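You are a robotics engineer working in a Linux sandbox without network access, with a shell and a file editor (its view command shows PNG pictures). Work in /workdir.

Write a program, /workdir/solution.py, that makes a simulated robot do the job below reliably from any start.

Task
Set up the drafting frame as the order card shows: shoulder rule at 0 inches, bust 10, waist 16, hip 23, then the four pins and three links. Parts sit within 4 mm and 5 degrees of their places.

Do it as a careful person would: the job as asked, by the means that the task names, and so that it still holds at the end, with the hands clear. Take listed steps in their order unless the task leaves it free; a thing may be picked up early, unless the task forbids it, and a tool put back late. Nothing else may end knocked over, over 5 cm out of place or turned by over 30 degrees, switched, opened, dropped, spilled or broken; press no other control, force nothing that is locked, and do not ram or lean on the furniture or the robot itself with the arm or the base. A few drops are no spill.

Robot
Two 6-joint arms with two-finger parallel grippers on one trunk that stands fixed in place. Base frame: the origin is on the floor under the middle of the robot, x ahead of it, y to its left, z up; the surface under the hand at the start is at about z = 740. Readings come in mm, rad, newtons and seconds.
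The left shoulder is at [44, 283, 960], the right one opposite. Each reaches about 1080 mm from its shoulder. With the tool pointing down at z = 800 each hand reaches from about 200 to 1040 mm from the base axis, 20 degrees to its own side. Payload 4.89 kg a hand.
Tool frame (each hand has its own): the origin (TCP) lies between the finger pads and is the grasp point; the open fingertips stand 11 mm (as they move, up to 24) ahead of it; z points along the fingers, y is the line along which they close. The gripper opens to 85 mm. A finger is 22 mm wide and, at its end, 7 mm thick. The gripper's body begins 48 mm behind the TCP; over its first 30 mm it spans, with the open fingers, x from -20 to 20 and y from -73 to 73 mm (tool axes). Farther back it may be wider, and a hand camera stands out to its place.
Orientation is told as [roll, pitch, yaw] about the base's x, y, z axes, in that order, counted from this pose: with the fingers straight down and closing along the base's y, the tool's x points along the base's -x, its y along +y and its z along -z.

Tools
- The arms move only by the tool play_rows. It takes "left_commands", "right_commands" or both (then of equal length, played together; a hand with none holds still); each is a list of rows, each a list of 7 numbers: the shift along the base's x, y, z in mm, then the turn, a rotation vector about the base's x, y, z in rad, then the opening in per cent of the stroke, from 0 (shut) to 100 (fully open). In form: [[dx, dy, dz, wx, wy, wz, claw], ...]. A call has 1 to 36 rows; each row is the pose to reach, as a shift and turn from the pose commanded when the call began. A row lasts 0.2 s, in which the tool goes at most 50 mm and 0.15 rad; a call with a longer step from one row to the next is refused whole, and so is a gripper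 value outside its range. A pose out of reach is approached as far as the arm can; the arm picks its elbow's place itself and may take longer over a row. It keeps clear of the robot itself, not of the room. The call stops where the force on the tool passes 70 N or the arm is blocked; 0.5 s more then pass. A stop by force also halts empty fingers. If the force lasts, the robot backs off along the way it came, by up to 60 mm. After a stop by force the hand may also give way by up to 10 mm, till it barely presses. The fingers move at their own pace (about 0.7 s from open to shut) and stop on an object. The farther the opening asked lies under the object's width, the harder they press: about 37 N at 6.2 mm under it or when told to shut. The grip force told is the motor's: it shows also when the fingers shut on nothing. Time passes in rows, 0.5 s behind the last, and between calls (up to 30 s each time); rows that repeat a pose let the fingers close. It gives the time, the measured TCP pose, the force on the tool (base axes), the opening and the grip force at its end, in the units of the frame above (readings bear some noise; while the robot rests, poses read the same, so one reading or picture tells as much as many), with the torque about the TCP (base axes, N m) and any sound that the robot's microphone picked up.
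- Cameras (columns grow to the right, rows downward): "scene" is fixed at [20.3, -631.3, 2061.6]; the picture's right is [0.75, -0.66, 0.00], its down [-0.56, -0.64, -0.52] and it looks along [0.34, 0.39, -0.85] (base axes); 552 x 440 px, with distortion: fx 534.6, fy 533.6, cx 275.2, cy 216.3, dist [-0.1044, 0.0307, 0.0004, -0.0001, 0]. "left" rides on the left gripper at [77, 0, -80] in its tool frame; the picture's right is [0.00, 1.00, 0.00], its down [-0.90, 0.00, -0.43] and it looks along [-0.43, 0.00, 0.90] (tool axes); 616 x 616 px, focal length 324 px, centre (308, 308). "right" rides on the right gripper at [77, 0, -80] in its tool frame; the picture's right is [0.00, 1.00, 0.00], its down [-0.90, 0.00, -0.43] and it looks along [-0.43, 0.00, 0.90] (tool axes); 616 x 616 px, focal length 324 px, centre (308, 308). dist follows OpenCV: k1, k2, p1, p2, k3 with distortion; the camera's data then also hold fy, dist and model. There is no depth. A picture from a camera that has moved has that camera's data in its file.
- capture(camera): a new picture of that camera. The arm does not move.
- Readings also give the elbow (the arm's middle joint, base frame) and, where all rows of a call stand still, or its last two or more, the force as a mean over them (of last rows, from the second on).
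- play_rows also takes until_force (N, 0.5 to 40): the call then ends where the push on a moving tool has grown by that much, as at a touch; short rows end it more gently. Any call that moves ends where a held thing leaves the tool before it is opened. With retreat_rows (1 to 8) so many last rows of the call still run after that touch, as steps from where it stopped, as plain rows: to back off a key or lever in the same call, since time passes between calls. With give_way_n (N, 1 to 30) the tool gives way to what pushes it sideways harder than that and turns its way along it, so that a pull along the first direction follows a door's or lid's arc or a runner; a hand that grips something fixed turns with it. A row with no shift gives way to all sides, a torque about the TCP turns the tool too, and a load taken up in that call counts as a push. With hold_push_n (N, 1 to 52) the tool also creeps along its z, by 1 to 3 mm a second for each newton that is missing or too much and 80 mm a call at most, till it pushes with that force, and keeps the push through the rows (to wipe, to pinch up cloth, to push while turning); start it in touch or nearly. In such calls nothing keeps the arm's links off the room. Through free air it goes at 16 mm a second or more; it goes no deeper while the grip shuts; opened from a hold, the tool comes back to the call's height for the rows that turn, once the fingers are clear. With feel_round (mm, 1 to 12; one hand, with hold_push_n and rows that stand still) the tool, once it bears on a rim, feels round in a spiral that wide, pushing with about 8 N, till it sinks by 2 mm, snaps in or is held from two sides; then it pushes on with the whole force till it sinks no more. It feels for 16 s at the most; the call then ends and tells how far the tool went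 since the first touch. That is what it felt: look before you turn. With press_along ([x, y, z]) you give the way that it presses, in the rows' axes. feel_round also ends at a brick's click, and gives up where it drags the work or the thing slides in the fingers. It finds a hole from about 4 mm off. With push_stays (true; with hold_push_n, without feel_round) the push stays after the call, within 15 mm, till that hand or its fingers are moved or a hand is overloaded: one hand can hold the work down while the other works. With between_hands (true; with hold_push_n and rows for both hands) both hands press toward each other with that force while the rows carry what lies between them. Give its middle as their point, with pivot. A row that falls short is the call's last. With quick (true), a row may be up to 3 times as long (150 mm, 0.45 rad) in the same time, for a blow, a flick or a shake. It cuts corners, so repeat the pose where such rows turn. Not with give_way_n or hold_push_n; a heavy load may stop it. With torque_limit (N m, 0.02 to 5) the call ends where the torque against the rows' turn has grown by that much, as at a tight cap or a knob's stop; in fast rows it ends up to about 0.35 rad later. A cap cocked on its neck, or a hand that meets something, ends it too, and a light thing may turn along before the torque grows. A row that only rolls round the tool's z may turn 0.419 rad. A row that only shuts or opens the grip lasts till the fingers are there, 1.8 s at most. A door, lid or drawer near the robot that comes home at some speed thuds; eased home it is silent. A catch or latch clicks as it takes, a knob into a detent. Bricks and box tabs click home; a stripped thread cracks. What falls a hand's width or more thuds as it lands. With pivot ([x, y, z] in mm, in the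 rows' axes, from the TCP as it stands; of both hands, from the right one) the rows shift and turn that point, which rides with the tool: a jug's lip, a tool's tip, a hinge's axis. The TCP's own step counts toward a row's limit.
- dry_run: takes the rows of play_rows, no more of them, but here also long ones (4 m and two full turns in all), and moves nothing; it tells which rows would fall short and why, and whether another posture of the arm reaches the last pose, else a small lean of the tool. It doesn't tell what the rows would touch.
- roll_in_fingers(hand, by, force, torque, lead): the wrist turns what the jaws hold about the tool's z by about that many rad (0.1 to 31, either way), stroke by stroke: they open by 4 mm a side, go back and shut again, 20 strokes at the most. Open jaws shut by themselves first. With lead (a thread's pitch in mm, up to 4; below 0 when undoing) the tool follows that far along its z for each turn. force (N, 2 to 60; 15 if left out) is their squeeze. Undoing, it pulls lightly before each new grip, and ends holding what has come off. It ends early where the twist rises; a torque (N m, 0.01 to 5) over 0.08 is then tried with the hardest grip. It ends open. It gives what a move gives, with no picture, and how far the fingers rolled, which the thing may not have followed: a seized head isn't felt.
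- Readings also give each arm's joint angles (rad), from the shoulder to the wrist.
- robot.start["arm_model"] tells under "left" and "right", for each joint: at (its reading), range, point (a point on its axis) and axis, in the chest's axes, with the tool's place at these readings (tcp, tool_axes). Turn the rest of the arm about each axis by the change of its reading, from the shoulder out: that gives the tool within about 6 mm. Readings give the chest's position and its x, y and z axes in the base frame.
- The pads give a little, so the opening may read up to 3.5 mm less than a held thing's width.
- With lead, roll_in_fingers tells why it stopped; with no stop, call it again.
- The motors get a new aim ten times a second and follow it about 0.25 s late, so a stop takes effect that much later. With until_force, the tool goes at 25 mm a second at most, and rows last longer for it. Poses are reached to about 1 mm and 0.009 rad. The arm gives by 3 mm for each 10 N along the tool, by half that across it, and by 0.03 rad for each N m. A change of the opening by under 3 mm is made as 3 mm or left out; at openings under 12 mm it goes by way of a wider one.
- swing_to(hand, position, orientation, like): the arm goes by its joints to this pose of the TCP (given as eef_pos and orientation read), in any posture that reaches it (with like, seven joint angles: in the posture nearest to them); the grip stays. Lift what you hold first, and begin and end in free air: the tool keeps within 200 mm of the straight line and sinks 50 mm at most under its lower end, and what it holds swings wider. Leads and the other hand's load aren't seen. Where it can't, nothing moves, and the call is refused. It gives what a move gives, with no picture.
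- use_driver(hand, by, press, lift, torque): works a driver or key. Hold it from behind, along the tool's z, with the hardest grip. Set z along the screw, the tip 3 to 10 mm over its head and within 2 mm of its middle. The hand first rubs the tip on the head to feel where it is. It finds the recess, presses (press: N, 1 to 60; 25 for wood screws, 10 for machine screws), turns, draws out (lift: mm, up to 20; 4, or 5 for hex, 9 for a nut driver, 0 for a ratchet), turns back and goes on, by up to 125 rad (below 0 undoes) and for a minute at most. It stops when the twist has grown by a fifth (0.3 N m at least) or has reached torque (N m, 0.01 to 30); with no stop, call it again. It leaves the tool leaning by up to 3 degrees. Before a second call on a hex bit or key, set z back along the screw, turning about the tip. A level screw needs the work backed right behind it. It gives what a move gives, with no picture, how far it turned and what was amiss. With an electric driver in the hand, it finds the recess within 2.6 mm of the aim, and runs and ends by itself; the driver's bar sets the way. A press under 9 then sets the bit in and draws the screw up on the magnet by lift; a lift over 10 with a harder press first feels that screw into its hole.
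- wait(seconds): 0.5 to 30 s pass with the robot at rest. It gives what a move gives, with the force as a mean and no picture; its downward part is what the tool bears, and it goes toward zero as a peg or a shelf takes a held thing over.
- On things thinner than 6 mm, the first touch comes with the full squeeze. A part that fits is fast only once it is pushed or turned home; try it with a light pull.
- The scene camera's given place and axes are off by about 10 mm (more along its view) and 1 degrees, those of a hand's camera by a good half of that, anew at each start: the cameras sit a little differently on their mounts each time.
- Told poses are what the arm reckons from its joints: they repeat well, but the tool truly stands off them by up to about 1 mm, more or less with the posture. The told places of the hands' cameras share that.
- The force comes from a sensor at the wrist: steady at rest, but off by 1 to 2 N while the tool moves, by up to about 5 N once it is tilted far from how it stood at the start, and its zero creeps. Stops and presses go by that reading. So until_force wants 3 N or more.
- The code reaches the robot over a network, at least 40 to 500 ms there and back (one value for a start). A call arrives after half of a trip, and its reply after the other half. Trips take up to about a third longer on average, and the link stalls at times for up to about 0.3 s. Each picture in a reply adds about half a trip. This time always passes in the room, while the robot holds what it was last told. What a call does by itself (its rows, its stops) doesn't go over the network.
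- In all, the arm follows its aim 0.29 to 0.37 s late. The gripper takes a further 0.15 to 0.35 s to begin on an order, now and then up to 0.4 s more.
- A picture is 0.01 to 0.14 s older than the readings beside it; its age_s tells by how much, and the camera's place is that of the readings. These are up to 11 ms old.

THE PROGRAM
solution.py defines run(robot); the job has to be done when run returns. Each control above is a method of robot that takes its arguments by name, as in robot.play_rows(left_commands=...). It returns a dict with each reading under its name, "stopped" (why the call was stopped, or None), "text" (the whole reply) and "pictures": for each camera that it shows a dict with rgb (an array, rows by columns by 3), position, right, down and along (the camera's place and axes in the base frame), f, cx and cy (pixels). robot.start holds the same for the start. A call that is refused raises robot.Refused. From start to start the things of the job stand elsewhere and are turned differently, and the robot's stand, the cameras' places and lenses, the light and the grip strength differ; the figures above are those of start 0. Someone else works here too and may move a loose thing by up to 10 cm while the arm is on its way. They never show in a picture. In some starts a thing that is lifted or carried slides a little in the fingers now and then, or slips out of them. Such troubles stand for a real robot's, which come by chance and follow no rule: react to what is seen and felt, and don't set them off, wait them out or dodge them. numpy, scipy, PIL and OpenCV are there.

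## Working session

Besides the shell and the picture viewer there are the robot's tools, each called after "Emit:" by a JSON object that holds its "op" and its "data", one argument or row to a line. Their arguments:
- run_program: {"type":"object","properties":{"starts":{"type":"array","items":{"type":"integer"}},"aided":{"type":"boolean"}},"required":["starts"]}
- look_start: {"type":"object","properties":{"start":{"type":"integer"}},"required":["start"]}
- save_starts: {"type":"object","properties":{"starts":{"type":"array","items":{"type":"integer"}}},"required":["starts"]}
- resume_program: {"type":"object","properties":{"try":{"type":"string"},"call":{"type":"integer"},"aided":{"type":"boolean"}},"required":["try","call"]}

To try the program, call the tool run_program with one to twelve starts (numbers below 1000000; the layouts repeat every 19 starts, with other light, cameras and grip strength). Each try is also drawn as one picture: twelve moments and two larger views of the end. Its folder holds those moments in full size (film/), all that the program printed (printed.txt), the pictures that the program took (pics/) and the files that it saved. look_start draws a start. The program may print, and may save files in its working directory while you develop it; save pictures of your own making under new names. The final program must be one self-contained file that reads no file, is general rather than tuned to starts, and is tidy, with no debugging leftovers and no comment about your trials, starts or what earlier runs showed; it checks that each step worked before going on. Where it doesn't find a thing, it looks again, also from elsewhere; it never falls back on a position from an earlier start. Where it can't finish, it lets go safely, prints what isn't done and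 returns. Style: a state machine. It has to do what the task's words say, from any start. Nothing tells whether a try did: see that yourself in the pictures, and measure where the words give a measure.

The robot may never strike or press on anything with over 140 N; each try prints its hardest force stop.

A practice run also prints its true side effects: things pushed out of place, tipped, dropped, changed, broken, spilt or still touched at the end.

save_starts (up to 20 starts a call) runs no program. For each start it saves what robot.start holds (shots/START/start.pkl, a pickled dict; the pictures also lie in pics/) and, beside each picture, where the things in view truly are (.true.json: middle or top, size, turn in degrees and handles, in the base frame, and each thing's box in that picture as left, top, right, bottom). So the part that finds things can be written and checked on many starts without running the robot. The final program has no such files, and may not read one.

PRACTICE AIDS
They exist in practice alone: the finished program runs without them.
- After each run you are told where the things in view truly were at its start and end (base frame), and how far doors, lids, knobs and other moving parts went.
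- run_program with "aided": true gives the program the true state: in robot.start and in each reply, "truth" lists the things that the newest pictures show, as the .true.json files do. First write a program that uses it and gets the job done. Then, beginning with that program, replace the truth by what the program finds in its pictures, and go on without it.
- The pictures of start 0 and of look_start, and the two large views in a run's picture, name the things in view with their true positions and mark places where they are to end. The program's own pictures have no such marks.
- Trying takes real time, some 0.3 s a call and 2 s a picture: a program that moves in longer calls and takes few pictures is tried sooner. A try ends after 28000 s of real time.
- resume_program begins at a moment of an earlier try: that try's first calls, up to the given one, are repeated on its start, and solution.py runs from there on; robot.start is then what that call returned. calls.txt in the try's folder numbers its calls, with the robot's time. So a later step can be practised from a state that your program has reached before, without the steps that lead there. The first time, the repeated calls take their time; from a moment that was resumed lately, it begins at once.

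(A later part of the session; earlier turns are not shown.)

```bash
cd /workdir && cat src/a_geometry.py src/c_arm.py src/d_bench.py
```

```text
"""Set up the drafting frame: four rules on their studs, four pins, three links.

Lengths are in mm and angles in rad.  A pose is a 4 x 4 matrix in the base frame.
The board's own x runs along the rules, away from the robot; its y runs to the left.
"""
import functools
import itertools
from collections import namedtuple
from enum import Enum, auto

import cv2
import numpy as np
from scipy.optimize import least_squares
from scipy.spatial.transform import Rotation

INCH = 25.4
DEGREE = np.pi / 180

# The order card: each rule's inch mark on the board and the hole that takes its pin,
# then the links with the rules that they join and the layer in which they lie.
RULE_INCHES = {"shoulder": 0, "bust": 10, "waist": 16, "hip": 23}
RULE_HOLES = {"shoulder": 7, "bust": 9, "waist": 7, "hip": 10}
LINK_ORDER = (("long", "shoulder", "bust", 0), ("medium", "waist", "hip", 0),
              ("short", "bust", "waist", 1))

NOMINAL_TABLE = 740.0
BOARD_SIZE = (355.0, 665.0, 14.0)
CLOTH_X, CLOTH_Y = (-95.4, 174.5), (-325.5, 314.6)
SCALE_X, SCALE_Y = (-175.5, -157.4), (-304.8, 304.8)
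STUD_X, STUD_HEIGHT = (-146.4, -108.3), 15.0
RULE_SIZE = (327.0, 32.0, 10.0)
RULE_STUD_HOLES = (-153.8, -115.7)
RULE_PIN_HOLES = {n: -103.0 + n * INCH for n in range(5, 11)}
HOLE_RADIUS = 3.2
LINK_WIDTH, LINK_HEIGHT, LINK_OVERHANG = 20.0, 9.0, 14.0
PIN_SHORT, PIN_COLLAR, PIN_LONG, PIN_RADIUS, PIN_SHAFT = 14.5, 5.5, 28.5, 8.0, 6.0
RULE_TRAY_SIZE, LINK_TRAY_SIZE = (350.0, 230.0, 12.0), (310.0, 190.0, 16.0)
CARD_FOOT, CARD_LEAN, CARD_HALF_WIDTH = (195.0, 0.0, -14.0), 25 * DEGREE, 270.0
LINK_TRAY_HOLES = [(x, -68.0) for x in (-120.0, -60.0, 0.0, 60.0)]
PIN_PLACES = {name: RULE_PIN_HOLES[hole] for name, hole in RULE_HOLES.items()}


# ------------------------------------------------------------------ poses

def shift(x=0.0, y=0.0, z=0.0):
    pose = np.eye(4)
    pose[:3, 3] = x, y, z
    return pose


def twist(step):
    """The pose made of a shift and a rotation vector."""
    pose = shift(*step[:3])
    pose[:3, :3] = cv2.Rodrigues(np.array(step[3:], float))[0]
    return pose


def spin(axis, angle):
    return twist([0, 0, 0] + [angle * (axis == name) for name in "xyz"])


def inverse(pose):
    back = np.eye(4)
    back[:3, :3] = pose[:3, :3].T
    back[:3, 3] = -pose[:3, 3] @ pose[:3, :3]
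    return back


def moved(pose, points):
    return np.asarray(points, float) @ pose[:3, :3].T + pose[:3, 3]


def place_of(pose):
    return pose[:3, 3].copy()


def placed_at(pose, point):
    """The same orientation at another place."""
    pose = pose.copy()
    pose[:3, 3] = point
    return pose


def raised(pose, height):
    return shift(z=height) @ pose


def turn_between(first, second):
    return Rotation.from_matrix(second[:3, :3] @ first[:3, :3].T).as_rotvec()


def blend(first, second, share):
    turn = twist([0, 0, 0, *(share * turn_between(first, second))])
    return placed_at(turn @ first, (1 - share) * place_of(first) + share * place_of(second))


def heading(pose):
    return np.arctan2(pose[1, 0], pose[0, 0])


def levelled(pose):
    return shift(*place_of(pose)) @ spin("z", heading(pose))


def wrapped(angle):
    return (angle + np.pi) % (2 * np.pi) - np.pi


def unit(vectors):
    return vectors / np.maximum(np.linalg.norm(vectors, axis=-1, keepdims=True), 1e-9)


def distance(first, second):
    return float(np.linalg.norm(place_of(first) - place_of(second)))


def ramp(value, zero, one):
    return np.clip((value - zero) / (one - zero), 0, 1)


def station_y(inches):
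    return (11.5 - inches) * INCH


Box = namedtuple("Box", "pose half")


def depth_outside(boxes, points, wider=0.0):
    """How far each point lies outside the nearest box (below 0 inside one)."""
    least = np.full(len(points), 1e3)
    for box in boxes:
        local = (points - box.pose[:3, 3]) @ box.pose[:3, :3]
        grown = box.half + wider * (np.abs(box.pose[2, :3]) < 0.7)
        least = np.minimum(least, (np.abs(local) - grown).max(axis=1))
    return least


def hidden_by(boxes, eye, points):
    """Which points cannot be seen from the eye because a box is in between."""
    ends = points - 1.5 * unit(points - eye)
    hidden = np.zeros(len(points), bool)
    for box in boxes:
        back = inverse(box.pose)
        start = moved(back, eye)
        way = moved(back, ends) - start
        way[np.abs(way) < 1e-9] = 1e-9
        low, high = (-box.half - start) / way, (box.half - start) / way
        enter, leave = np.minimum(low, high).max(axis=1), np.maximum(low, high).min(axis=1)
        hidden |= (enter < leave) & (enter < 1) & (leave > 0)
    return hidden


# ------------------------------------------------------------------ the hand

DOWN = np.diag([-1.0, 1.0, -1.0, 1.0])
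CAMERA_MOUNT = shift(76.8, 0, -80.5) @ spin("y", -25.5 * DEGREE) @ spin("z", np.pi / 2)
FULL_GAP = 85.0
PAD_HALF = 11.0


def pointing_down(yaw=0.0, lean=0.0):
    """A tool orientation; with a lean above 0 the fingers point away from the camera."""
    return spin("z", yaw) @ spin("y", -lean) @ DOWN


def fingertip(gap):
    """How far the fingertips stand ahead of the TCP."""
    return float(np.interp(gap, (0, 16, 32, 51, 68, 85), (23.7, 24.0, 23.3, 21.0, 17.0, 10.8)))


def frustum(front, back):
    """The corners of a solid between two rectangles, each (x from, x to, y from, y to, z)."""
    return np.array([[[(x, y, face[4]) for y in face[2:4]] for x in face[:2]]
                     for face in (front, back)], float)


def hand_solids(gap):
    """The hand as convex solids in the tool frame, each with the room that it should keep."""
    tip, pad = fingertip(gap), gap / 2
    elbow_y, elbow_z = np.interp(gap, (0, 32, 85), (61, 67, 68)), np.interp(gap, (0, 32, 85), (-62, -72, -90))
    finger = [
        (frustum((-11, 11, pad, pad + 7, tip), (-11, 11, pad, pad + 7, tip - 38)), 0.8),
        (frustum((-11, 11, pad + 7, pad + 12, tip - 6), (-11, 11, pad + 7, pad + 14, tip - 40)), 1.0),
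        (frustum((-15, 15, pad + 1, pad + 20, tip - 36), (-16, 16, pad + 1, pad + 33, tip - 46)), 3.0),
        (frustum((-19, 19, pad + 1, pad + 33, tip - 46), (-19, 19, 5, elbow_y, elbow_z)), 4.0),
    ]
    body = [
        (frustum((-19, 19, -22, 22, -46), (-19, 19, -42, 42, -85)), 4.0),
        (frustum((-38, 38, -16, 16, -100), (-42, 42, -18, 18, -290)), 5.0),
        (frustum((-16, 16, -38, 38, -100), (-18, 18, -42, 42, -290)), 5.0),
        (frustum((-55, -30, -20, 20, -80), (-55, -30, -20, 20, -120)), 5.0),
        (frustum((62, 92, -18, 18, -82), (62, 100, -18, 18, -114)), 6.0),
    ]
    return finger + [(corners * (1, -1, 1), room) for corners, room in finger] + body


def surface_points(corners, spacing):
    """Points all over the faces of an eight-cornered solid."""
    points, on_face = corners, np.zeros((1, 1, 1), bool)
    for axis in range(3):
        first, last = np.take(points, [0], axis), np.take(points, [1], axis)
        count = int(np.linalg.norm(last - first, axis=-1).max() / spacing) + 2
        share = np.linspace(0, 1, count).reshape([-1 if k == axis else 1 for k in range(4)])
        points = first + share * (last - first)
        on_face = on_face | (share[..., 0] % 1 == 0)
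    return points[on_face]


@functools.lru_cache(maxsize=None)
def hand_points(gap):
    """Points on the hand in the tool frame, and the room that each should keep."""
    groups = [(surface_points(corners, 6.0 if room < 2 else 13.0), room)
              for corners, room in hand_solids(gap)]
    return (np.vstack([points for points, _ in groups]),
            np.concatenate([np.full(len(points), room) for points, room in groups]))


# ------------------------------------------------------------------ the arms

class Arm:
    """One arm: its reach, its moves and its camera."""

    def __init__(self, robot, side):
        self.robot, self.side = robot, side
        self.sign = 1 if side == "left" else -1
        self.reading = robot.start
        self.opening = FULL_GAP
        self.correction = np.eye(4)
        self.board = None
        self.offset = np.zeros(3)
        self.aim = self.told_pose()
        model = robot.start["arm_model"][side]
        points = np.array(model["point"]) + robot.start["chest position"]
        across = np.array(model["axis"][1])

        def span(first, second):
            way = points[second] - points[first]
            return np.linalg.norm(way - across * (way @ across))

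        self.base = points[0]
        self.sideways = (points[5] - points[0]) @ across
        self.upper_arm, self.forearm = span(1, 3), span(3, 4)
        self.wrist = abs((points[6] - points[5]) @ model["axis"][5])
        self.tool_length = 100 + np.linalg.norm(np.array(model["tcp"]) - model["point"][6])

    # What the arm reads

    def told_pose(self):
        pose = shift(*self.reading[self.side + "_eef_pos"])
        pose[:3, :3] = Rotation.from_euler("xyz", self.reading[self.side + "_orientation"]).as_matrix()
        return pose @ DOWN

    def pose(self):
        """The tool's pose in the frame in which this arm's pictures are measured."""
        return shift(*self.offset) @ self.told_pose()

    def commanded(self):
        return shift(*self.offset) @ self.aim

    def gap(self):
        return self.reading[self.side + "_finger_gap"]

    def look(self):
        """Take a picture.  The told places of tool and camera are averaged against their noise."""
        view = View(self.robot.capture(camera=self.side)["pictures"][self.side], self.gap())
        self.offset = (place_of(view.tool) - place_of(self.told_pose())) / 2
        view.told[:3, 3] -= self.offset
        view.remount(self.correction)
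        return view

    # What the arm can reach

    def posture(self, pose):
        """The reach to spare (mm), the last joint's angle, the wrist's height and its skew."""
        along = pose[:3, 2]
        wrist = place_of(pose) - self.tool_length * along
        out = wrist - self.base
        azimuth = (np.arctan2(out[1], out[0])
                   - np.arcsin(np.clip(self.sideways / np.hypot(*out[:2]), -1, 1)))
        across = np.array([-np.sin(azimuth), np.cos(azimuth), 0])
        link = unit(np.cross(along, across))
        out = out - self.wrist * link - self.sideways * across
        roll = np.arctan2(np.cross(link, -pose[:3, 0]) @ -along, link @ -pose[:3, 0])
        spare = min(self.upper_arm + self.forearm - np.linalg.norm(out), np.cross(out, across)[2] - 160)
        return spare, roll, self.base[2] + out[2], abs(along @ across)

    def spare_reach(self, pose):
        """The least margin at a pose (about mm): to the reach, the wrist's stops, the table and the other arm."""
        spare, roll, height, skew = self.posture(pose)
        x, y, _ = moved(pose, (0, 0, -self.tool_length))
        return min(spare, 300 * (2.92 - abs(roll)), 600 * (0.94 - skew),
                   height - NOMINAL_TABLE - 119, 0.75 * x + self.sign * y - 24)

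    def yaw_and_tilt(self, pose):
        """An orientation as a tilt (rotation vector) after a yaw within the last joint's range."""
        axis = np.cross([0, 0, -1], pose[:3, 2])
        tilt = unit(axis) * np.arccos(np.clip(-pose[2, 2], -1, 1))
        yaw = heading(twist([0, 0, 0, *-tilt]) @ pose @ DOWN)
        out = place_of(pose) - self.base
        near = np.arctan2(out[1], out[0]) + self.posture(pose)[1]
        return near + wrapped(yaw - near), tilt

    # Moving

    def play(self, poses, **options):
        """Go through poses, one a row.  Returns why the arm stopped early, or None."""
        poses = [shift(*-self.offset) @ pose for pose in poses]
        while poses:
            rows, turned = [], 0.0
            for before, pose in zip([self.aim] + poses, poses[:36]):
                turned += np.linalg.norm(turn_between(before, pose))
                if turned < 2.9:
                    rows.append([*(place_of(pose) - place_of(self.aim)), *turn_between(self.aim, pose),
                                 100 * self.opening / FULL_GAP])
            self.reading = self.robot.play_rows(**{self.side + "_commands": np.array(rows).tolist()}, **options)
            way, poses = [self.aim] + poses[:len(rows)], poses[len(rows):]
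            here = self.told_pose()
            self.aim = way[-1]
            if self.reading["stopped"] or distance(self.aim, here) > 8:
                stages = [blend(a, b, share) for a, b in zip(way, way[1:]) for share in np.linspace(0, 1, 11)]
                self.aim = min(stages, key=lambda stage: distance(stage, here)
                               + 100 * np.linalg.norm(turn_between(stage, here)))
                if distance(self.aim, here) > 2:
                    self.aim = placed_at(self.aim, place_of(here))
                return self.reading["stopped"] or "fell short"
        return None

    def follow(self, way, speed=45.0, turn_speed=0.13, **options):
        """Go along a list of poses at a speed (mm and rad a row), easing in and out."""
        way = [self.commanded()] + list(way)
        rows = np.cumsum([0] + [max(distance(a, b) / speed, np.linalg.norm(turn_between(a, b)) / turn_speed, 1e-6)
                                for a, b in zip(way, way[1:])])
        count = int(np.ceil(rows[-1])) + (rows[-1] > 2)
        pace = np.ones(count)
        if rows[-1] > 2:
            pace[[0, -1]] = 0.5
        stops = np.interp(pace.cumsum() / pace.sum() * rows[-1], rows, np.arange(len(way)))
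        index = np.minimum(stops.astype(int), len(way) - 2)
        return self.play([blend(way[i], way[i + 1], stop - i) for i, stop in zip(index, stops)], **options)

    def go(self, pose, speed=45.0, **options):
        return self.follow([pose], speed, **options)

    def feel(self, pose, force):
        """Go slowly toward a pose until the push grows by a force.  True if it touched."""
        return bool(self.go(pose, speed=4.0, until_force=force))

    def trim(self):
        """In free air: take part of the difference between aim and reading as lasting."""
        self.aim = blend(self.aim, self.told_pose(), 0.35)

    def settle(self, pose, points, tolerance):
        """Bring points of the tool frame to their level places at a pose, in spite of joint friction.

        Returns why the arm stopped early, or None.
        """
        stopped = self.go(pose, speed=10.0)
        for attempt in range(4):
            error = np.linalg.norm((moved(self.pose(), points) - moved(pose, points))[:, :2], axis=1).max()
            if stopped or error < tolerance * (1 + 0.2 * attempt):
                break
            self.trim()
            loosened = raised(pose, 4) @ twist([1, 1, 0, *(0.012 * (-1) ** attempt * np.ones(3))])
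            stopped = self.play([loosened, loosened, pose])
        return stopped

    def set_gap(self, gap):
        if abs(gap - self.opening) > 0.5:
            self.opening = gap
            self.play([self.commanded()] * 2)

    def view_pose(self, target, range_, yaw=0.0, lean=-10 * DEGREE, roll=0.0, above=15 * DEGREE):
        """A reachable pose that shows a target at a range, so far above the picture's middle."""
< truncated lines 374-434 >
        unlike[rows[own], columns[own]] = np.linalg.norm(colours[own] - usual, axis=1) / np.linalg.norm(usual)
    return unlike


def climb(pose, worth):
    """Search around a pin's pose, ever more closely, for one that is worth more."""
    chance = np.random.default_rng(0)
    for spread in (1.0, 0.8, 0.6, 0.45, 0.3, 0.2):
        steps = spread * chance.normal(0, (4, 4, 4, 0.5, 0.5, 0), (36, 6))
        pose = max([pose] + [pose @ twist(step) for step in steps], key=worth)
    return pose


class Bench:
    """What is known of the things on the table, and how to find them in pictures."""

    def __init__(self):
        self.board = Thing("board", "fixture", BOARD)
        self.rule_tray = Thing("rule tray", "fixture", RULE_TRAY)
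        self.link_tray = Thing("link tray", "fixture", LINK_TRAY)
        self.rules = {name: Thing(name + " rule", "rule", rule_shape(RULE_COLOURS[name])) for name in RULE_INCHES}
        spots = {name: (PIN_PLACES[name], station_y(inches)) for name, inches in RULE_INCHES.items()}
        self.links = {name: Thing(name + " link", "link", link_shape(np.hypot(*np.subtract(spots[a], spots[b]))))
                      for name, a, b, _ in LINK_ORDER}
        self.pins = []
        self.empty_places = []

    # What stands in the way

    def table(self):
        return NOMINAL_TABLE if self.board.pose is None else self.board.pose[2, 3] - BOARD_SIZE[2]

    def slabs(self):
        return [*self.rules.values(), *self.links.values()]

    def things(self):
        return [self.board, self.rule_tray, self.link_tray, *self.slabs(), *self.pins]

    def part_boxes(self, without=()):
        return [box for part in self.slabs() + self.pins if part not in without for box in part.boxes()]

    def supports(self, without=()):
        return self.board.boxes() + self.rule_tray.boxes() + self.link_tray.boxes() + self.part_boxes(without)

    def blockers(self, without=()):
        """What can hide an edge; the trays are sunk a little, so as not to hide what lies on them."""
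        trays = self.rule_tray.boxes() + self.link_tray.boxes()
        return [Box(raised(box.pose, -1.5), box.half) for box in trays] + self.part_boxes(without)

    def card(self):
        """The room behind the board in which the order card stands."""
        return Box(self.board.pose @ shift(*CARD_FOOT) @ spin("y", CARD_LEAN) @ shift(100, 0, 130),
                   np.array([100.0, CARD_HALF_WIDTH, 180.0]))

    def obstacles(self, without=()):
        """Everything to keep clear of, with the table and the card."""
        boxes = self.supports(without) + [Box(shift(z=self.table() - 200), np.array([3e3, 3e3, 200]))]
        return boxes if self.board.pose is None else boxes + [self.card()]

    def floor_under(self, points, without=()):
        """The height of whatever is uppermost at the places of some points."""
        heights = np.full(len(points), self.table())
        for box in self.supports(without):
            top = box.pose[2, 3] + np.abs(box.pose[2, :3]) @ box.half
            level = np.column_stack([points[:, :2], np.full(len(points), box.pose[2, 3])])
            heights = np.where(depth_outside([box], level) < 0, np.maximum(heights, top), heights)
        return heights

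    def pin_holes(self):
        """Each hole that can take a pin: the thing that it is in, and the seated pin's pose."""
        holes = [(self.link_tray, x, y) for x, y in LINK_TRAY_HOLES]
        holes += [(rule, x, 0) for rule in self.rules.values() for x in RULE_PIN_HOLES.values()]
        return [(thing, thing.pose @ shift(x, y, thing.shape.half[2] + PIN_COLLAR))
                for thing, x, y in holes if thing.pose is not None]

    def lies_free(self, part):
        """Whether a part could slide: it is not in a hole or on the studs."""
        if part.kind == "pin":
            return all(distance(part.pose, pose) > 5 for _, pose in self.pin_holes())
        within = inverse(self.board.pose) @ part.pose
        return abs(within[1, 3]) > station_y(0) + 20 or within[2, 3] > 8 or footprint(part, within)[:, 0].min() > STUD_X[1]

    # Finding the fixtures

    def spot_cloth(self, views):
        """The board's rough pose from the colour of its cloth, or None."""
        chart = Chart((720, 0, NOMINAL_TABLE + BOARD_SIZE[2]), (400, 650), 4.0)
        value, seen = chart.merge(views, is_cloth)
        value = cv2.morphologyEx(value, cv2.MORPH_CLOSE, np.ones((7, 7), np.uint8))
        size = np.ptp(CLOTH_X), np.ptp(CLOTH_Y)
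        score, pose = find_rectangles(chart, value, seen, size, np.arange(-20, 21, 2) * DEGREE,
                                      band=30, coverage=0.5)[0]
        return pose @ shift(-np.mean(CLOTH_X), -np.mean(CLOTH_Y)) if score > 0.6 else None

    def find_board(self, views, guess):
        """The board's pose, if both the ends and the ticks of its scale bear it out, or None."""
        guess = fit(ROUGH_BOARD, views, guess, (10, 0.1, 0.5, 0.001, 0.001, 0.03), 25).pose
        fits = [fit(BOARD, views, guess @ shift(y=y), (2, 3, 0.5, 0.001, 0.001, 0.01), 3)
                for y in np.arange(-32, 33, 4)]
        best = max(fits, key=lambda found: found.support("ticks") + found.support("end"))
        good = best.support("ticks") > 0.15 and min(best.support("end"), best.support("scale")) > 0.4
        return levelled(best.pose) if good else None

    def find_tray(self, tray, views, centre):
        size = 2 * tray.shape.half
        chart = Chart((*centre[:2], self.table() + size[2]), (300, 300), 3.0)
        value, seen = chart.merge(views, is_tray)
        on_board = depth_outside(self.board.boxes(), chart.points.reshape(-1, 3) * (1, 1, 0)
                                 + (0, 0, self.table() + 1), wider=5) < 0
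        value[on_board.reshape(value.shape)] = 0
        angles = heading(self.board.pose) + np.arange(-30, 31, 2) * DEGREE
        score, pose = find_rectangles(chart, value, seen, size, angles, band=15, coverage=0.6)[0]
        found = fit(tray.shape, views, raised(pose, -size[2] / 2), (8, 8, 0.1, 0.001, 0.001, 0.04), 10,
                    self.part_boxes() + self.board.boxes())
        if score > 0.5 and found.support() > 0.4:
            tray.pose = levelled(found.pose)

    # Finding the parts

    def refit(self, part, views, guess, spread, reach, **options):
        return fit(part.shape, views, guess, spread, reach, self.blockers([part]), **options)

    def refit_at_rest(self, part, views, guess, reach):
        """Fit a loose part near a guess; a rule or link is taken to lie flat unless a tilt fits better."""
        if part.kind == "pin":
            return self.refit(part, views, guess, pin_spread(guess, reach), reach)
        free = self.refit(part, views, guess, (reach, reach, 3, 0.15, 0.03, 0.02), reach)
        flats = []
        for pose, far in ((levelled(free.pose), 2.5), (levelled(guess), reach)):
            floor = np.percentile(self.floor_under(footprint(part, pose), [part]), 90)
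            if abs(floor + part.shape.half[2] - pose[2, 3]) < 3:
                pose[2, 3] = floor + part.shape.half[2]
            flats.append(self.refit(part, views, pose, (far, far, 0.4, 0.003, 0.002, 0.02), far))
        flat = max(flats, key=part.shape.evidence)
        return flat if part.shape.evidence(flat) > part.shape.evidence(free) - 0.08 else free

    def find_slab(self, part, views, centre):
        """Look for a rule or a link around a place; returns its pose, or None.

        Links differ only in their lengths, so both ends of a link have to be seen.
        A part that is not found lying flat may have rolled onto an edge.
        """
        size, is_rule = 2 * part.shape.half, part.kind == "rule"
        chart = Chart((*centre[:2], self.table() + 22), (330, 330), 2.0)
        value, seen = chart.merge(views, part.shape.colour)
        places = find_rectangles(chart, value, seen, size, np.arange(0, 180, 2.5) * DEGREE, count=4)
        places = [pose for score, pose in places if score > max(0.15, 0.5 * places[0][0])]
        for rolls, spread in (([0], 0.02), ([-0.4, 0.4, -0.8, 0.8], 0.15)):
            fits = []
            for pose in places:
                guesses = [raised(pose, -size[2] / 2) @ shift(x) @ spin("z", turn) @ spin("x", roll)
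                           for x in (0, -14, 14) for turn in (0, np.pi)[:1 + is_rule] for roll in rolls]
                rough = max((fit(part.shape, views, guess, (8, 6, 6, spread, 0.04, 0.04), 9) for guess in guesses),
                            key=Fit.merit)
                fits.append(self.refit_at_rest(part, views, rough.pose, 4))
            fits = [found for found in fits if part.shape.evidence(found) > part.shape.enough
                    and sum(found.seen(end) > 11 and found.support(end) > 0.4 for end in ENDS) >= 2 - is_rule]
            if fits:
                return max(fits, key=Fit.merit).pose
        return None

    def pin_guesses(self, view, pixel):
        """The ways in which a pin could rest where a view shows gold at a pixel."""
        attitudes = [(PIN_SHORT, np.eye(4))] + [
            (PIN_RADIUS, spin("z", yaw) @ spin("y", np.pi / 2)) for yaw in np.arange(32) * np.pi / 16]
        spots = np.array([view.on_level(pixel, self.table() + z) for z in (8, 20, 35)])
        solid = self.blockers(self.pins) + self.board.boxes()[:1]
        for level in {self.table(), *self.floor_under(spots, self.pins)}:
            for height, attitude in attitudes:
                middle = view.on_level(pixel, level + height + 2.5 * attitude[2, 2]) - 2.5 * attitude[:3, 2]
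                if depth_outside(solid, middle[None] - (0, 0, 3))[0] > 0:
                    yield placed_at(attitude, middle)
        for _, pose in self.pin_holes():
            seen_at, depth = view.project(place_of(pose))
            if np.linalg.norm(seen_at - pixel) < 12 * view.focal / depth:
                yield pose

    def gold_in(self, view):
        """Masks of the gold in a view that may be a loose pin, and of the pixels that tell either way.

        On the yellow rule only broad patches count that are clearly darker or brighter than the rule.
        """
        brass, glare = is_brass(view.image) > 0.4, is_glare(view.image) > 0.5
        free = view.open.copy()
        for pin, solid in itertools.product(self.pins, PIN.solids):
            free &= ~cv2.dilate(view.outline(moved(pin.pose, solid)), disc(7))
        gold, counted = cv2.erode(cv2.dilate(brass.astype(np.uint8), disc(7)), disc(5)), free & ~glare
        for box in self.rules["bust"].boxes():
            corners = np.array(list(itertools.product((-1, 1), repeat=3)))
            whole = view.outline(moved(box.pose, (box.half + 1.5) * corners))
            top = view.outline(moved(box.pose, (box.half - (1, 1, 0)) * corners[1::2])) & free
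            unlike = unlikeness(view, box, top)
            gold = (gold & ~whole) | cv2.morphologyEx(top & (unlike > 0.27) & (brass | glare), cv2.MORPH_OPEN, disc(5))
            gold |= whole & ~top & cv2.morphologyEx(gold, cv2.MORPH_CLOSE, disc(15))
            counted = (counted & ~whole) | (top & (unlike < 0.13))
        return gold & free, counted

    def gold_spots(self, view, gold):
        """The middles of the patches of gold that are about as thick as a pin."""
        thickness = cv2.distanceTransform(gold, cv2.DIST_L2, 3)
        _, labels, stats, middles = cv2.connectedComponentsWithStats(gold)
        for label in 1 + np.flatnonzero(stats[1:, cv2.CC_STAT_AREA] > 60):
            spot = view.on_level(middles[label], self.table() + 20)
            scale = view.focal / view.project(spot)[1]
            thick = thickness[labels == label].max() / scale
            if scale > 0.6 and 3.5 < thick < 15 and not hidden_by([self.card()], view.eye, spot[None])[0]:
                yield thick, view, middles[label], spot

    def find_pins(self, views):
        """The poses of the pins that the views show, but not where the hand has twice come for nothing.

        A pin stands or lies level, unless it fits much better aslant, as when it leans on an edge.
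        """
        golds, counted = zip(*map(self.gold_in, views))

        def likeness(pose):
            common, joint = np.sum([silhouette_overlap(*each, pose) for each in zip(views, golds, counted)], axis=0)
            return common / max(joint, 1)

        def merit(item):
            return likeness(item.pose) + PIN.evidence(item)

        found, blockers = [], self.blockers(self.pins)
        settled = [place for place, other in itertools.combinations(self.empty_places, 2)
                   if np.linalg.norm(place - other) < 12]
        patches = [patch for view, gold in zip(views, golds) for patch in self.gold_spots(view, gold)]
        for _, view, pixel, spot in sorted(patches, key=lambda patch: -patch[0]):
            if any(np.linalg.norm(np.cross(point - view.eye, unit(spot - view.eye))) < 11 for point in settled):
                continue
            guesses = sorted(self.pin_guesses(view, pixel), key=likeness, reverse=True)
            best = max((fit(PIN, views, guess, pin_spread(guess, 2.0), 3.5, blockers) for guess in guesses[:4]),
                       key=merit)
            if merit(best) < 1.5 and sum(other.sees(spot[None])[0] for other in views) > 1:
                unlike = {tuple(np.round(guess[:3, 2])): guess for guess in reversed(guesses)}
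                aslant = max((fit(PIN, views, climb(guess, likeness), (2, 2, 2, 0.15, 0.15, 0.001), 3.5, blockers)
                              for guess in unlike.values()), key=merit)
                best = aslant if merit(aslant) > merit(best) + 0.12 else best
            if merit(best) > 1.05 and min(likeness(best.pose), PIN.evidence(best)) > PIN.enough:
                settled += [moved(best.pose, (0, 0, z)) for z in (-6, 6, 20)]
                found.append(best.pose)
        return found

    def update_slabs(self, views, centre):
        """Bring what is known of the trays, rules and links up to date with views of a place."""
        for tray, side in ((self.rule_tray, 1), (self.link_tray, -1)):
            if 380 < side * moved(inverse(self.board.pose), centre)[1] < 620:
                self.find_tray(tray, views, centre)
        for part in self.slabs():
            if not part.placed and part.pose is not None and views[0].sees(place_of(part.pose)[None])[0]:
                found = self.refit_at_rest(part, views, part.pose, 4)
                part.pose = found.pose if part.shape.evidence(found) > 0.5 else None
        for part in self.slabs():
            if part.pose is None:
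                part.pose = self.find_slab(part, views, centre)

    def update_pins(self, views, centre):
        """Find the loose pins around a place anew."""
        self.pins = [pin for pin in self.pins if pin.placed or (
            pin.pose is not None and np.linalg.norm(place_of(pin.pose)[:2] - centre[:2]) > 200)]
        self.pins += [Thing("pin", "pin", PIN, pose) for pose in self.find_pins(views)]
```

```bash
cd /workdir && cat src/e_plan.py
```

```text
# ------------------------------------------------------------------ planning

# A grip is the tool's pose in the part's frame, with the opening on the way in and out.
# Only a grip that lets the camera see the holes can be used to fit a part in its place.
# Where the fingers stand out under the part, it has to be let go so much short of its seat.
Grip = namedtuple("Grip", "pose width gap cost for_fitting short", defaults=[0.0])

# A site is a pose for a part, the thing by which it is found, and how far the part sinks in.
Site = namedtuple("Site", "pose anchor entry")

Move = namedtuple("Move", "cost arm grip pick site place")

STAGING_COST = 6.0
VEER = 18 * DEGREE


def low_corner(width, lean):
    """The pad's lowest corner from the TCP, in a level frame with the camera on its -x side."""
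    return moved(pointing_down(0, lean), (PAD_HALF * np.sign(lean), 0, fingertip(width)))


def grips_across(part, holds):
    """Grips across a rule or link at holds (x, yaw, lean, cost, for_fitting), more or less deep and wide."""
    half = part.shape.half
    width = 2 * half[1]
    grips = []
    for (x, yaw, lean, cost, for_fitting), (clear, room, extra) in itertools.product(
            holds, ((1.5, 16, 0.0), (1.5, 8, 1.0), (3.5, 12, 1.0), (5.0, 8, 2.5))):
        corner = low_corner(width, lean)
        tool = shift(x - fingertip(width) * np.sin(lean), 0, clear - half[2] - corner[2])
        grips.append(Grip(tool @ pointing_down(yaw, lean), width, width + room, cost + extra, for_fitting))
    return grips


def slab_grips(part):
    if part.kind == "rule":
        near = RULE_STUD_HOLES[0] + 85
        holds = [(near, 0, 0, 0.0, True), (near + 14, 0, 0, 0.6, True), (near - 14, 0, 0, 0.8, True)]
        holds += [(x, yaw, 0, 1.0 + abs(x) / 100, False) for x in (0, -45, 45, -90, 90) for yaw in (0, np.pi)]
    else:
        holds = [(min(0, from_end - part.shape.half[0]), 0, lean * DEGREE, cost, True)
                 for from_end, lean, cost in ((95, 0, 0.0), (105, -12, 0.6), (119, -22, 1.4), (70, 0, 0.8))]
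        holds += [(x, 0, 0, 1.0 + abs(x) / 100, False) for x in (0, 30, 60)]
    return grips_across(part, holds)


def pin_grips():
    """Grips on the collar: from above, leaning for more reach, and aslant for a lying pin."""
    width, low = 2 * PIN_RADIUS, 1.3 - PIN_COLLAR
    holds = [(0, (x, 0, low), 0.15 * abs(x)) for x in (0, -4, 4)] + [(0, (0, 0, low + 3.5), 2.0)]
    holds += [(lean, (-5 * np.sign(lean), 0, low), cost)
              for lean, cost in ((15, 1.0), (26, 1.8), (-15, 2.0), (-26, 4.0))]
    holds += [(-60, (4.0 + 0.8 * step, 0, -8.0 - 0.5 * step), 4.0 + 0.8 * step) for step in range(3)]
    grips = []
    for (lean, corner, cost), (room, extra) in itertools.product(holds, ((16, 0.0), (8, 1.0))):
        tool = shift(*(corner - low_corner(width, lean * DEGREE))) @ pointing_down(0, lean * DEGREE)
        grips.append(Grip(tool, width, width + room, cost + extra, lean > -45, max(0.0, low - corner[2])))
    return grips


def lying_pin_grips():
    """Grips that only shift a lying or leaning pin: across its collar or a shaft, or from end to end.

    Where there is little room, the fingers open less and dip less far below the pin's axis.
    """
    length, middle = PIN_LONG + PIN_SHORT, (PIN_LONG - PIN_SHORT) / 2
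    holds = [(2 * PIN_RADIUS, shift(x), abs(x) / 5) for x in (0, -7, 7)]
    holds += [(2 * PIN_RADIUS, spin("y", lean * DEGREE), 1.0 + abs(lean) / 20) for lean in (-40, -20, 20, 40)]
    holds += [(PIN_SHAFT, shift(x) @ spin("y", np.sign(x) * lean * DEGREE), cost + lean / 20)
              for x, cost in ((20, 2.5), (29, 3.5), (-19, 4.5)) for lean in (0, 20, 40)]
    holds += [(length, shift(middle, y) @ spin("z", np.pi / 2), 3.0 + abs(y) / 5) for y in (0, -5, 5)]
    manners = ((5.5, 14, 0.0), (5.5, 7, 1.0), (2.0, 10, 1.5), (-0.5, 10, 3.0), (-3.0, 10, 6.0))
    grips = []
    for (width, frame, cost), (dip, room, extra), yaw in itertools.product(holds, manners, (0, np.pi)):
        if dip > 0 or width == 2 * PIN_RADIUS:
            tool = spin("y", -np.pi / 2) @ frame @ shift(z=fingertip(width) - dip) @ pointing_down(yaw)
            grips.append(Grip(tool, width, width + room, cost + extra, False, 9 * abs(frame[0, 2])))
    return grips


def shoves(part, ahead):
    """Ways to shift a part with shut fingers: a pivot, a step from it, and fingertip poses with their costs.

    A pin is pushed from behind.  A rule or link is pressed from above, and dragged or swung about one end.
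    """
    if part.kind == "pin":
        for angle in ahead + np.arange(16) * np.pi / 8:
            frame = shift(*place_of(part.pose)) @ spin("z", angle)
            x, y, z = moved(inverse(frame) @ part.pose, outline_points(part)).T
            tips = [(frame @ shift(x[(np.abs(y - aside) < 14) & (z > height)].min() - 15, aside, height),
                     cost + abs(aside) / 8)
                    for height, cost in ((-4.5, 0.0), (0.0, 0.5), (3.8, 1.5)) for aside in (0, -3, 3, -7, 7)]
            yield from ((frame, (length, 0, 0, 0, 0, 0), tips) for length in (30, 55, 90, 130, 170, 210))
    else:
        frame, (end, _, top) = levelled(part.pose), part.shape.half
        for way in (-1, 1):
            tips = [(placed_at(frame, moved(part.pose, (way * x, 0, top))), cost)
                    for x, cost in ((end - 35, 0.0), (end - 70, 1.0))]
            yield from ((frame @ shift(-way * end), (0, 0, 0, 0, 0, turn), tips) for turn in (-0.4, -0.2, 0.2, 0.4))
            yield from ((frame, (length, 0, 0, 0, 0, 0), tips) for length in (-110, -60, 60, 110))


def like_poses(part, pose):
    """The poses that a part's symmetry makes alike."""
    count = {"rule": 1, "link": 2, "pin": 24}[part.kind]
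    if part.kind == "pin" and abs(pose[2, 2]) < 0.7:
        across = unit(np.cross([0, 0, 1], pose[:3, 2]))
        pose = pose.copy()
        pose[:3, 0], pose[:3, 1] = np.cross(across, pose[:3, 2]), across
        count = 2
    return [pose @ spin("z", turn) for turn in np.arange(count) * 2 * np.pi / count]


def key_points(part):
    """The points of a part that have to meet studs, pins or a hole, in its own frame."""
    if part.kind == "pin":
        return np.array([(0, 0, -PIN_SHORT)])
    x, _, z = part.shape.half
    xs = RULE_STUD_HOLES if part.kind == "rule" else (LINK_OVERHANG - x, x - LINK_OVERHANG)
    return np.array([(u, 0, -z) for u in xs])


def misfit(part, pose, goal):
    """How far a part's key points lie beside their places, and how far above them."""
    points = key_points(part)
    away = moved(pose, points) - moved(goal, points)
    if part.kind == "link":
        away -= np.outer(np.clip(away @ goal[:3, 0], -2, 2), goal[:3, 0])
    return np.linalg.norm(away[:, :2], axis=1).max(), away[:, 2].max()


def outline_points(part):
    """Points all over a part, in its own frame."""
    signs = np.array(list(itertools.product((-1, 1), repeat=3))).reshape(2, 2, 2, 3)
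    return np.vstack([moved(box.pose, surface_points(signs * box.half, 8.0))
                      for box in part.shape.boxes(np.eye(4))])


def boxes_near(boxes, points, margin):
    low, high = points.min(axis=0) - margin, points.max(axis=0) + margin
    spans = [np.abs(box.pose[:3, :3]) @ box.half for box in boxes]
    return [box for box, span in zip(boxes, spans)
            if (box.pose[:3, 3] + span > low).all() and (box.pose[:3, 3] - span < high).all()]


def hand_is_clear(tool, gaps, boxes, wider):
    for gap in gaps:
        points, room = hand_points(round(gap))
        points = moved(tool, points)
        if (depth_outside(boxes_near(boxes, points, 15), points, wider) < room).any():
            return False
    return True


class Planner:
    """Chooses arms, grips, stopping places and ways through the air."""

    def __init__(self, bench, arms):
        self.bench, self.arms = bench, arms

    def hold_at(self, arm, part, pose, grip, boxes):
        """The cheapest way for an arm to hold a part at a pose: (cost, the part's pose) or None."""
        options = []
        for like in like_poses(part, pose):
            tool = like @ grip.pose
            spare = min(arm.spare_reach(tool), arm.spare_reach(raised(tool, 55)))
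            if spare > 6:
                options.append((1.5 * ramp(spare, 50, 6) + 0.1 * arm.posture(tool)[1] ** 2, like))
        best = None
        for cost, like in sorted(options, key=lambda option: option[0]):
            if best and cost > best[0]:
                break
            for wider, extra in ((4.0, 0.0), (0.7, 1.0)):
                if hand_is_clear(like @ grip.pose, (grip.gap, grip.width), boxes, wider):
                    best = min(best or (np.inf,), (cost + extra, like), key=lambda option: option[0])
                    break
        return best

    def can_put(self, arm, part, tool, width):
        """Whether a tool pose is safe, allowing for fingertips that touch down just before the part."""
        return (arm.spare_reach(tool) > -15
                and hand_is_clear(raised(tool, 6), (width,), self.bench.obstacles([part]), -1.0))

    def resting_sites(self, part):
        """Places on the board where a part can wait for another grip or for the other arm."""
        bench = self.bench
        if part.kind == "pin":
            wanted = [bench.rules[name].pose @ shift(x) for name, x in PIN_PLACES.items()]
            taken = wanted + [pin.pose for pin in bench.pins if pin.pose is not None]
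            sites = [Site(pose, thing, PIN_SHORT - PIN_COLLAR) for thing, pose in bench.pin_holes()]
            sites += [Site(bench.board.pose @ shift(x, y, PIN_RADIUS) @ spin("z", yaw) @ spin("y", np.pi / 2), None, 0.0)
                      for x, y in ((-30, 165), (-30, -203)) for yaw in np.arange(8) * np.pi / 4]
            return [site for site in sites if all(distance(site.pose, other) > 30 for other in taken)]
        sites = []
        for x, y in itertools.product((-50, 0, 50), (-150, -40, 60, 160)):
            pose = bench.board.pose @ shift(x, y) @ spin("z", np.pi / 2)
            heights = bench.floor_under(footprint(part, pose @ shift(y=-6)), [part])
            heights = np.maximum(heights, bench.floor_under(footprint(part, pose @ shift(y=6)), [part]))
            bearing = np.flatnonzero(heights > heights.max() - 1.5) / len(heights)
            if bearing.min() < 0.38 and bearing.max() > 0.62 and heights.max() < pose[2, 3] + RULE_SIZE[2] + 2:
                pose = raised(pose, heights.max() - pose[2, 3] + part.shape.half[2])
                sites += [Site(pose @ spin("z", turn), None, 0.0) for turn in (0, np.pi)[:1 + (part.kind == "rule")]]
        return sites

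    def plan(self, part, goal, shunned=()):
        """The first move of the cheapest chain of up to three that brings a part to its goal, or None.

        The move bears the cost of the whole chain.  Shunned grips have been tried without success.
        """
        boxes = self.bench.obstacles([part])
        grips = pin_grips() if part.kind == "pin" else slab_grips(part)
        usual = len(grips)
        if part.kind == "pin" and part.pose[2, 2] < 0.9:
            grips += lying_pin_grips()
        sites = [goal, *self.resting_sites(part)]

        @functools.lru_cache(maxsize=None)
        def hold(number, side, kind, short):
            pose = part.pose if number is None else sites[number].pose
            found = self.hold_at(self.arms[side], part, raised(pose, short), grips[kind], boxes)
            return found and (found[0], raised(found[1], -short))

        def shunning(side, grip):
            return 0.25 * sum(1 + np.allclose(grip.pose, tried) for other, tried in shunned
                              if other == side and np.allclose(grip.pose[:3, :3], tried[:3, :3])) ** 2

        @functools.lru_cache(maxsize=None)
        def best_move(source, target):
            best = None
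            kinds = np.argsort([grip.cost for grip in (grips if source is None else grips[:usual])])
            for kind, side in itertools.product(kinds, self.arms):
                grip = grips[kind]
                if (best and grip.cost > best.cost) or (target == 0 and not grip.for_fitting):
                    continue
                pick = hold(source, side, kind, 0.0)
                place = pick and hold(target, side, kind, grip.short)
                if place:
                    cost = grip.cost + pick[0] + place[0] + distance(pick[1], place[1]) / 1000
                    cost += shunning(side, grip) if source is None else 0.0
                    if not best or cost < best.cost:
                        best = Move(cost, self.arms[side], grip, pick[1], sites[target], place[1])
            return best

        chains = []
        for stops in range(3):
            if chains and min(move.cost for move in chains) < STAGING_COST * stops + 3:
                break
            for way in itertools.permutations(range(1, len(sites)), stops):
                moves = list(itertools.takewhile(bool, map(best_move, (None, *way), (*way, 0))))
                if len(moves) > stops:
                    chains.append(moves[0]._replace(cost=sum(move.cost for move in moves) + STAGING_COST * stops))
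            if chains and stops:
                break
        return min(chains, key=lambda move: move.cost, default=None)

    def pinch(self, rule, pose, name):
        """A grip far from the studs by which a rule can be pinched into a pose: (arm, grip) or None."""
        boxes = self.bench.obstacles([rule])
        grips = grips_across(rule, [(x, 0, 0, abs(x - PIN_PLACES[name]) / 100, False) for x in range(-10, 151, 20)])
        options = [(grip.cost + hold[0] + distance(pose, shift(*arm.base)) / 300, arm, grip)
                   for arm in self.arms.values() for grip in grips if grip.gap > grip.width + 10
                   for hold in [self.hold_at(arm, rule, pose, grip, boxes)] if hold]
        return min(options, key=lambda option: option[0])[1:] if options else None

    def crowding(self, part, motions):
        """How hemmed in a part would lie after some motions; without bounds if it had to climb on the way."""
        bench = self.bench
        if part.kind == "pin":
            start, wide = shift(*place_of(part.pose)), 28
            bottom = place_of(part.pose)[None] - (0, 0, PIN_RADIUS)
        else:
            start, wide = levelled(part.pose), part.shape.half[1] + 16
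            bottom = footprint(part, part.pose, narrower=2.5)
        points = np.array([moved(motion, bottom) for motion in motions])
        rise = (bench.floor_under(points.reshape(-1, 3), [part]).reshape(len(motions), -1) - points[..., 2]).max(axis=1)
        end = motions[-1] @ start
        x = moved(inverse(bench.board.pose), place_of(end))[0]
        if (rise - np.minimum.accumulate(rise)).max() > 2.5 or abs(x - 15) > BOARD_SIZE[0] / 2 + 25:
            return np.inf
        around = moved(end, [(u, v, 0) for u in np.linspace(-28, 28, 9) for v in np.linspace(-wide, wide, 9)])
        steps = bench.floor_under(around, [part]) - (bottom[:, 2].min() + rise[-1])
        return 14 * np.mean(steps > 2.5) + 4 * np.mean(steps < -2.5) + 3 * ramp(x, -100, -180)

    def nudge(self, part, tried):
        """The best way to shift a part into the open: the arm, its poses and the part's new place; or None.

        Ways are shunned that lead to places to which it was to go before.
        """
        boxes, options = self.bench.obstacles([part]), []
        for pivot, step, tips in shoves(part, heading(self.bench.board.pose)):
            length = abs(step[0]) + 2 * RULE_SIZE[0] * abs(step[5]) / 3
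            motions = [pivot @ twist(share * np.array(step)) @ inverse(pivot)
                       for share in np.linspace(0, 1, int(length / 10) + 2)]
            end = place_of(motions[-1] @ part.pose)
            cost = self.crowding(part, motions) + length / 70 + 3 * sum(np.linalg.norm(end - old) < 25 for old in tried)
            options += [(cost + extra, motions, tip, end) for tip, extra in tips if cost < np.inf]
        for _, motions, tip, end in sorted(options, key=lambda option: option[0]):
            for yaw in np.array([0, 2, 1, 3][:4 if part.kind == "pin" else 2]) * np.pi / 2:
                way = [motion @ tip @ shift(z=fingertip(0)) @ pointing_down(yaw) for motion in motions]
                spare, arm = max(((min(map(arm.spare_reach, (raised(way[0], 45), way[0], raised(way[-1], 45)))), arm)
                                  for arm in self.arms.values()), key=lambda option: option[0])
                if spare > 6 and all(hand_is_clear(tool, [0], boxes, 0.3) for tool in way):
                    return arm, way, end
        return None

    def veers(self, part, poses, turn):
        """Choices of extra yaw for the start and the end of a carry.

        A long part travels askew to the board: should it fall, it cannot wedge beside a rule or in a gap.
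        """
        if part is None or part.kind == "pin":
            return [(0.0, 0.0)]
        in_line = np.array([abs(np.sin(heading(pose) - heading(self.bench.board.pose))) < 0.3 for pose in poses])
        veer = in_line * np.copysign(VEER, turn) * (1, -1 if abs(turn) > 2 * VEER else 1)
        return [veer, -veer, 0 * veer][:3 if in_line.any() else 1]

    def route(self, arm, goal, part=None, held=None):
        """Poses that lead up, across and down to a goal, clear of all that is known; or None."""
        start = arm.commanded()
        points = hand_points(int(round(arm.gap() / 8) * 8))[0][::2]
        if part:
            points = np.vstack([points, moved(held, outline_points(part))])
        else:
            held = np.eye(4)
        boxes = self.bench.obstacles([part])
        (yaw_from, tilt_from), (yaw_to, tilt_to) = arm.yaw_and_tilt(start), arm.yaw_and_tilt(goal)
        first, last = place_of(start @ held), place_of(goal @ held)
        count = int(max(np.linalg.norm(last - first) / 15, abs(yaw_to - yaw_from) / 0.1,
                        np.linalg.norm(tilt_to - tilt_from) / 0.1)) + 2
        inward = unit((arm.base - (first + last) / 2) * (1, 1, 0))
        clear = 9.0 if part else 25.0
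        veers = self.veers(part if count > 5 else None, (start @ held, goal @ held), yaw_to - yaw_from)
        for veer, bulge, height in itertools.product(veers, (0, 50, 110, 180), (42, 55, 70, 90, 120)):
            stages = [(0.0, veer[0] * k / 3) for k in range(3) if veer[0]]
            stages += [(share, np.interp(share, (0, 1), veer)) for share in np.linspace(0, 1, count)]
            stages += [(1.0, veer[1] * k / 3) for k in (2, 1, 0) if veer[1]]
            way = []
            for number, (share, extra) in enumerate(stages):
                tool = (twist([0, 0, 0, *(tilt_from + share * (tilt_to - tilt_from))])
                        @ pointing_down(yaw_from + share * (yaw_to - yaw_from) + extra))
                place = first + share * (last - first) + bulge * np.sin(np.pi * share) * inward
                tool = placed_at(tool, place - place_of(tool @ held))
                lift = max(0.0, self.bench.table() + height + (0 if part else 30) - moved(tool, points)[:, 2].min())
                tool = raised(tool, lift)
                swept, from_end = moved(tool, points), min(number, len(stages) - 1 - number)
                room = depth_outside(boxes_near(boxes, swept, clear), swept).min()
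                if room < clear * min(1.0, 0.1 + from_end / 3) or (from_end and arm.spare_reach(tool) < 0):
                    break
                way.append(tool)
            else:
                return way + [goal]
        return None
```

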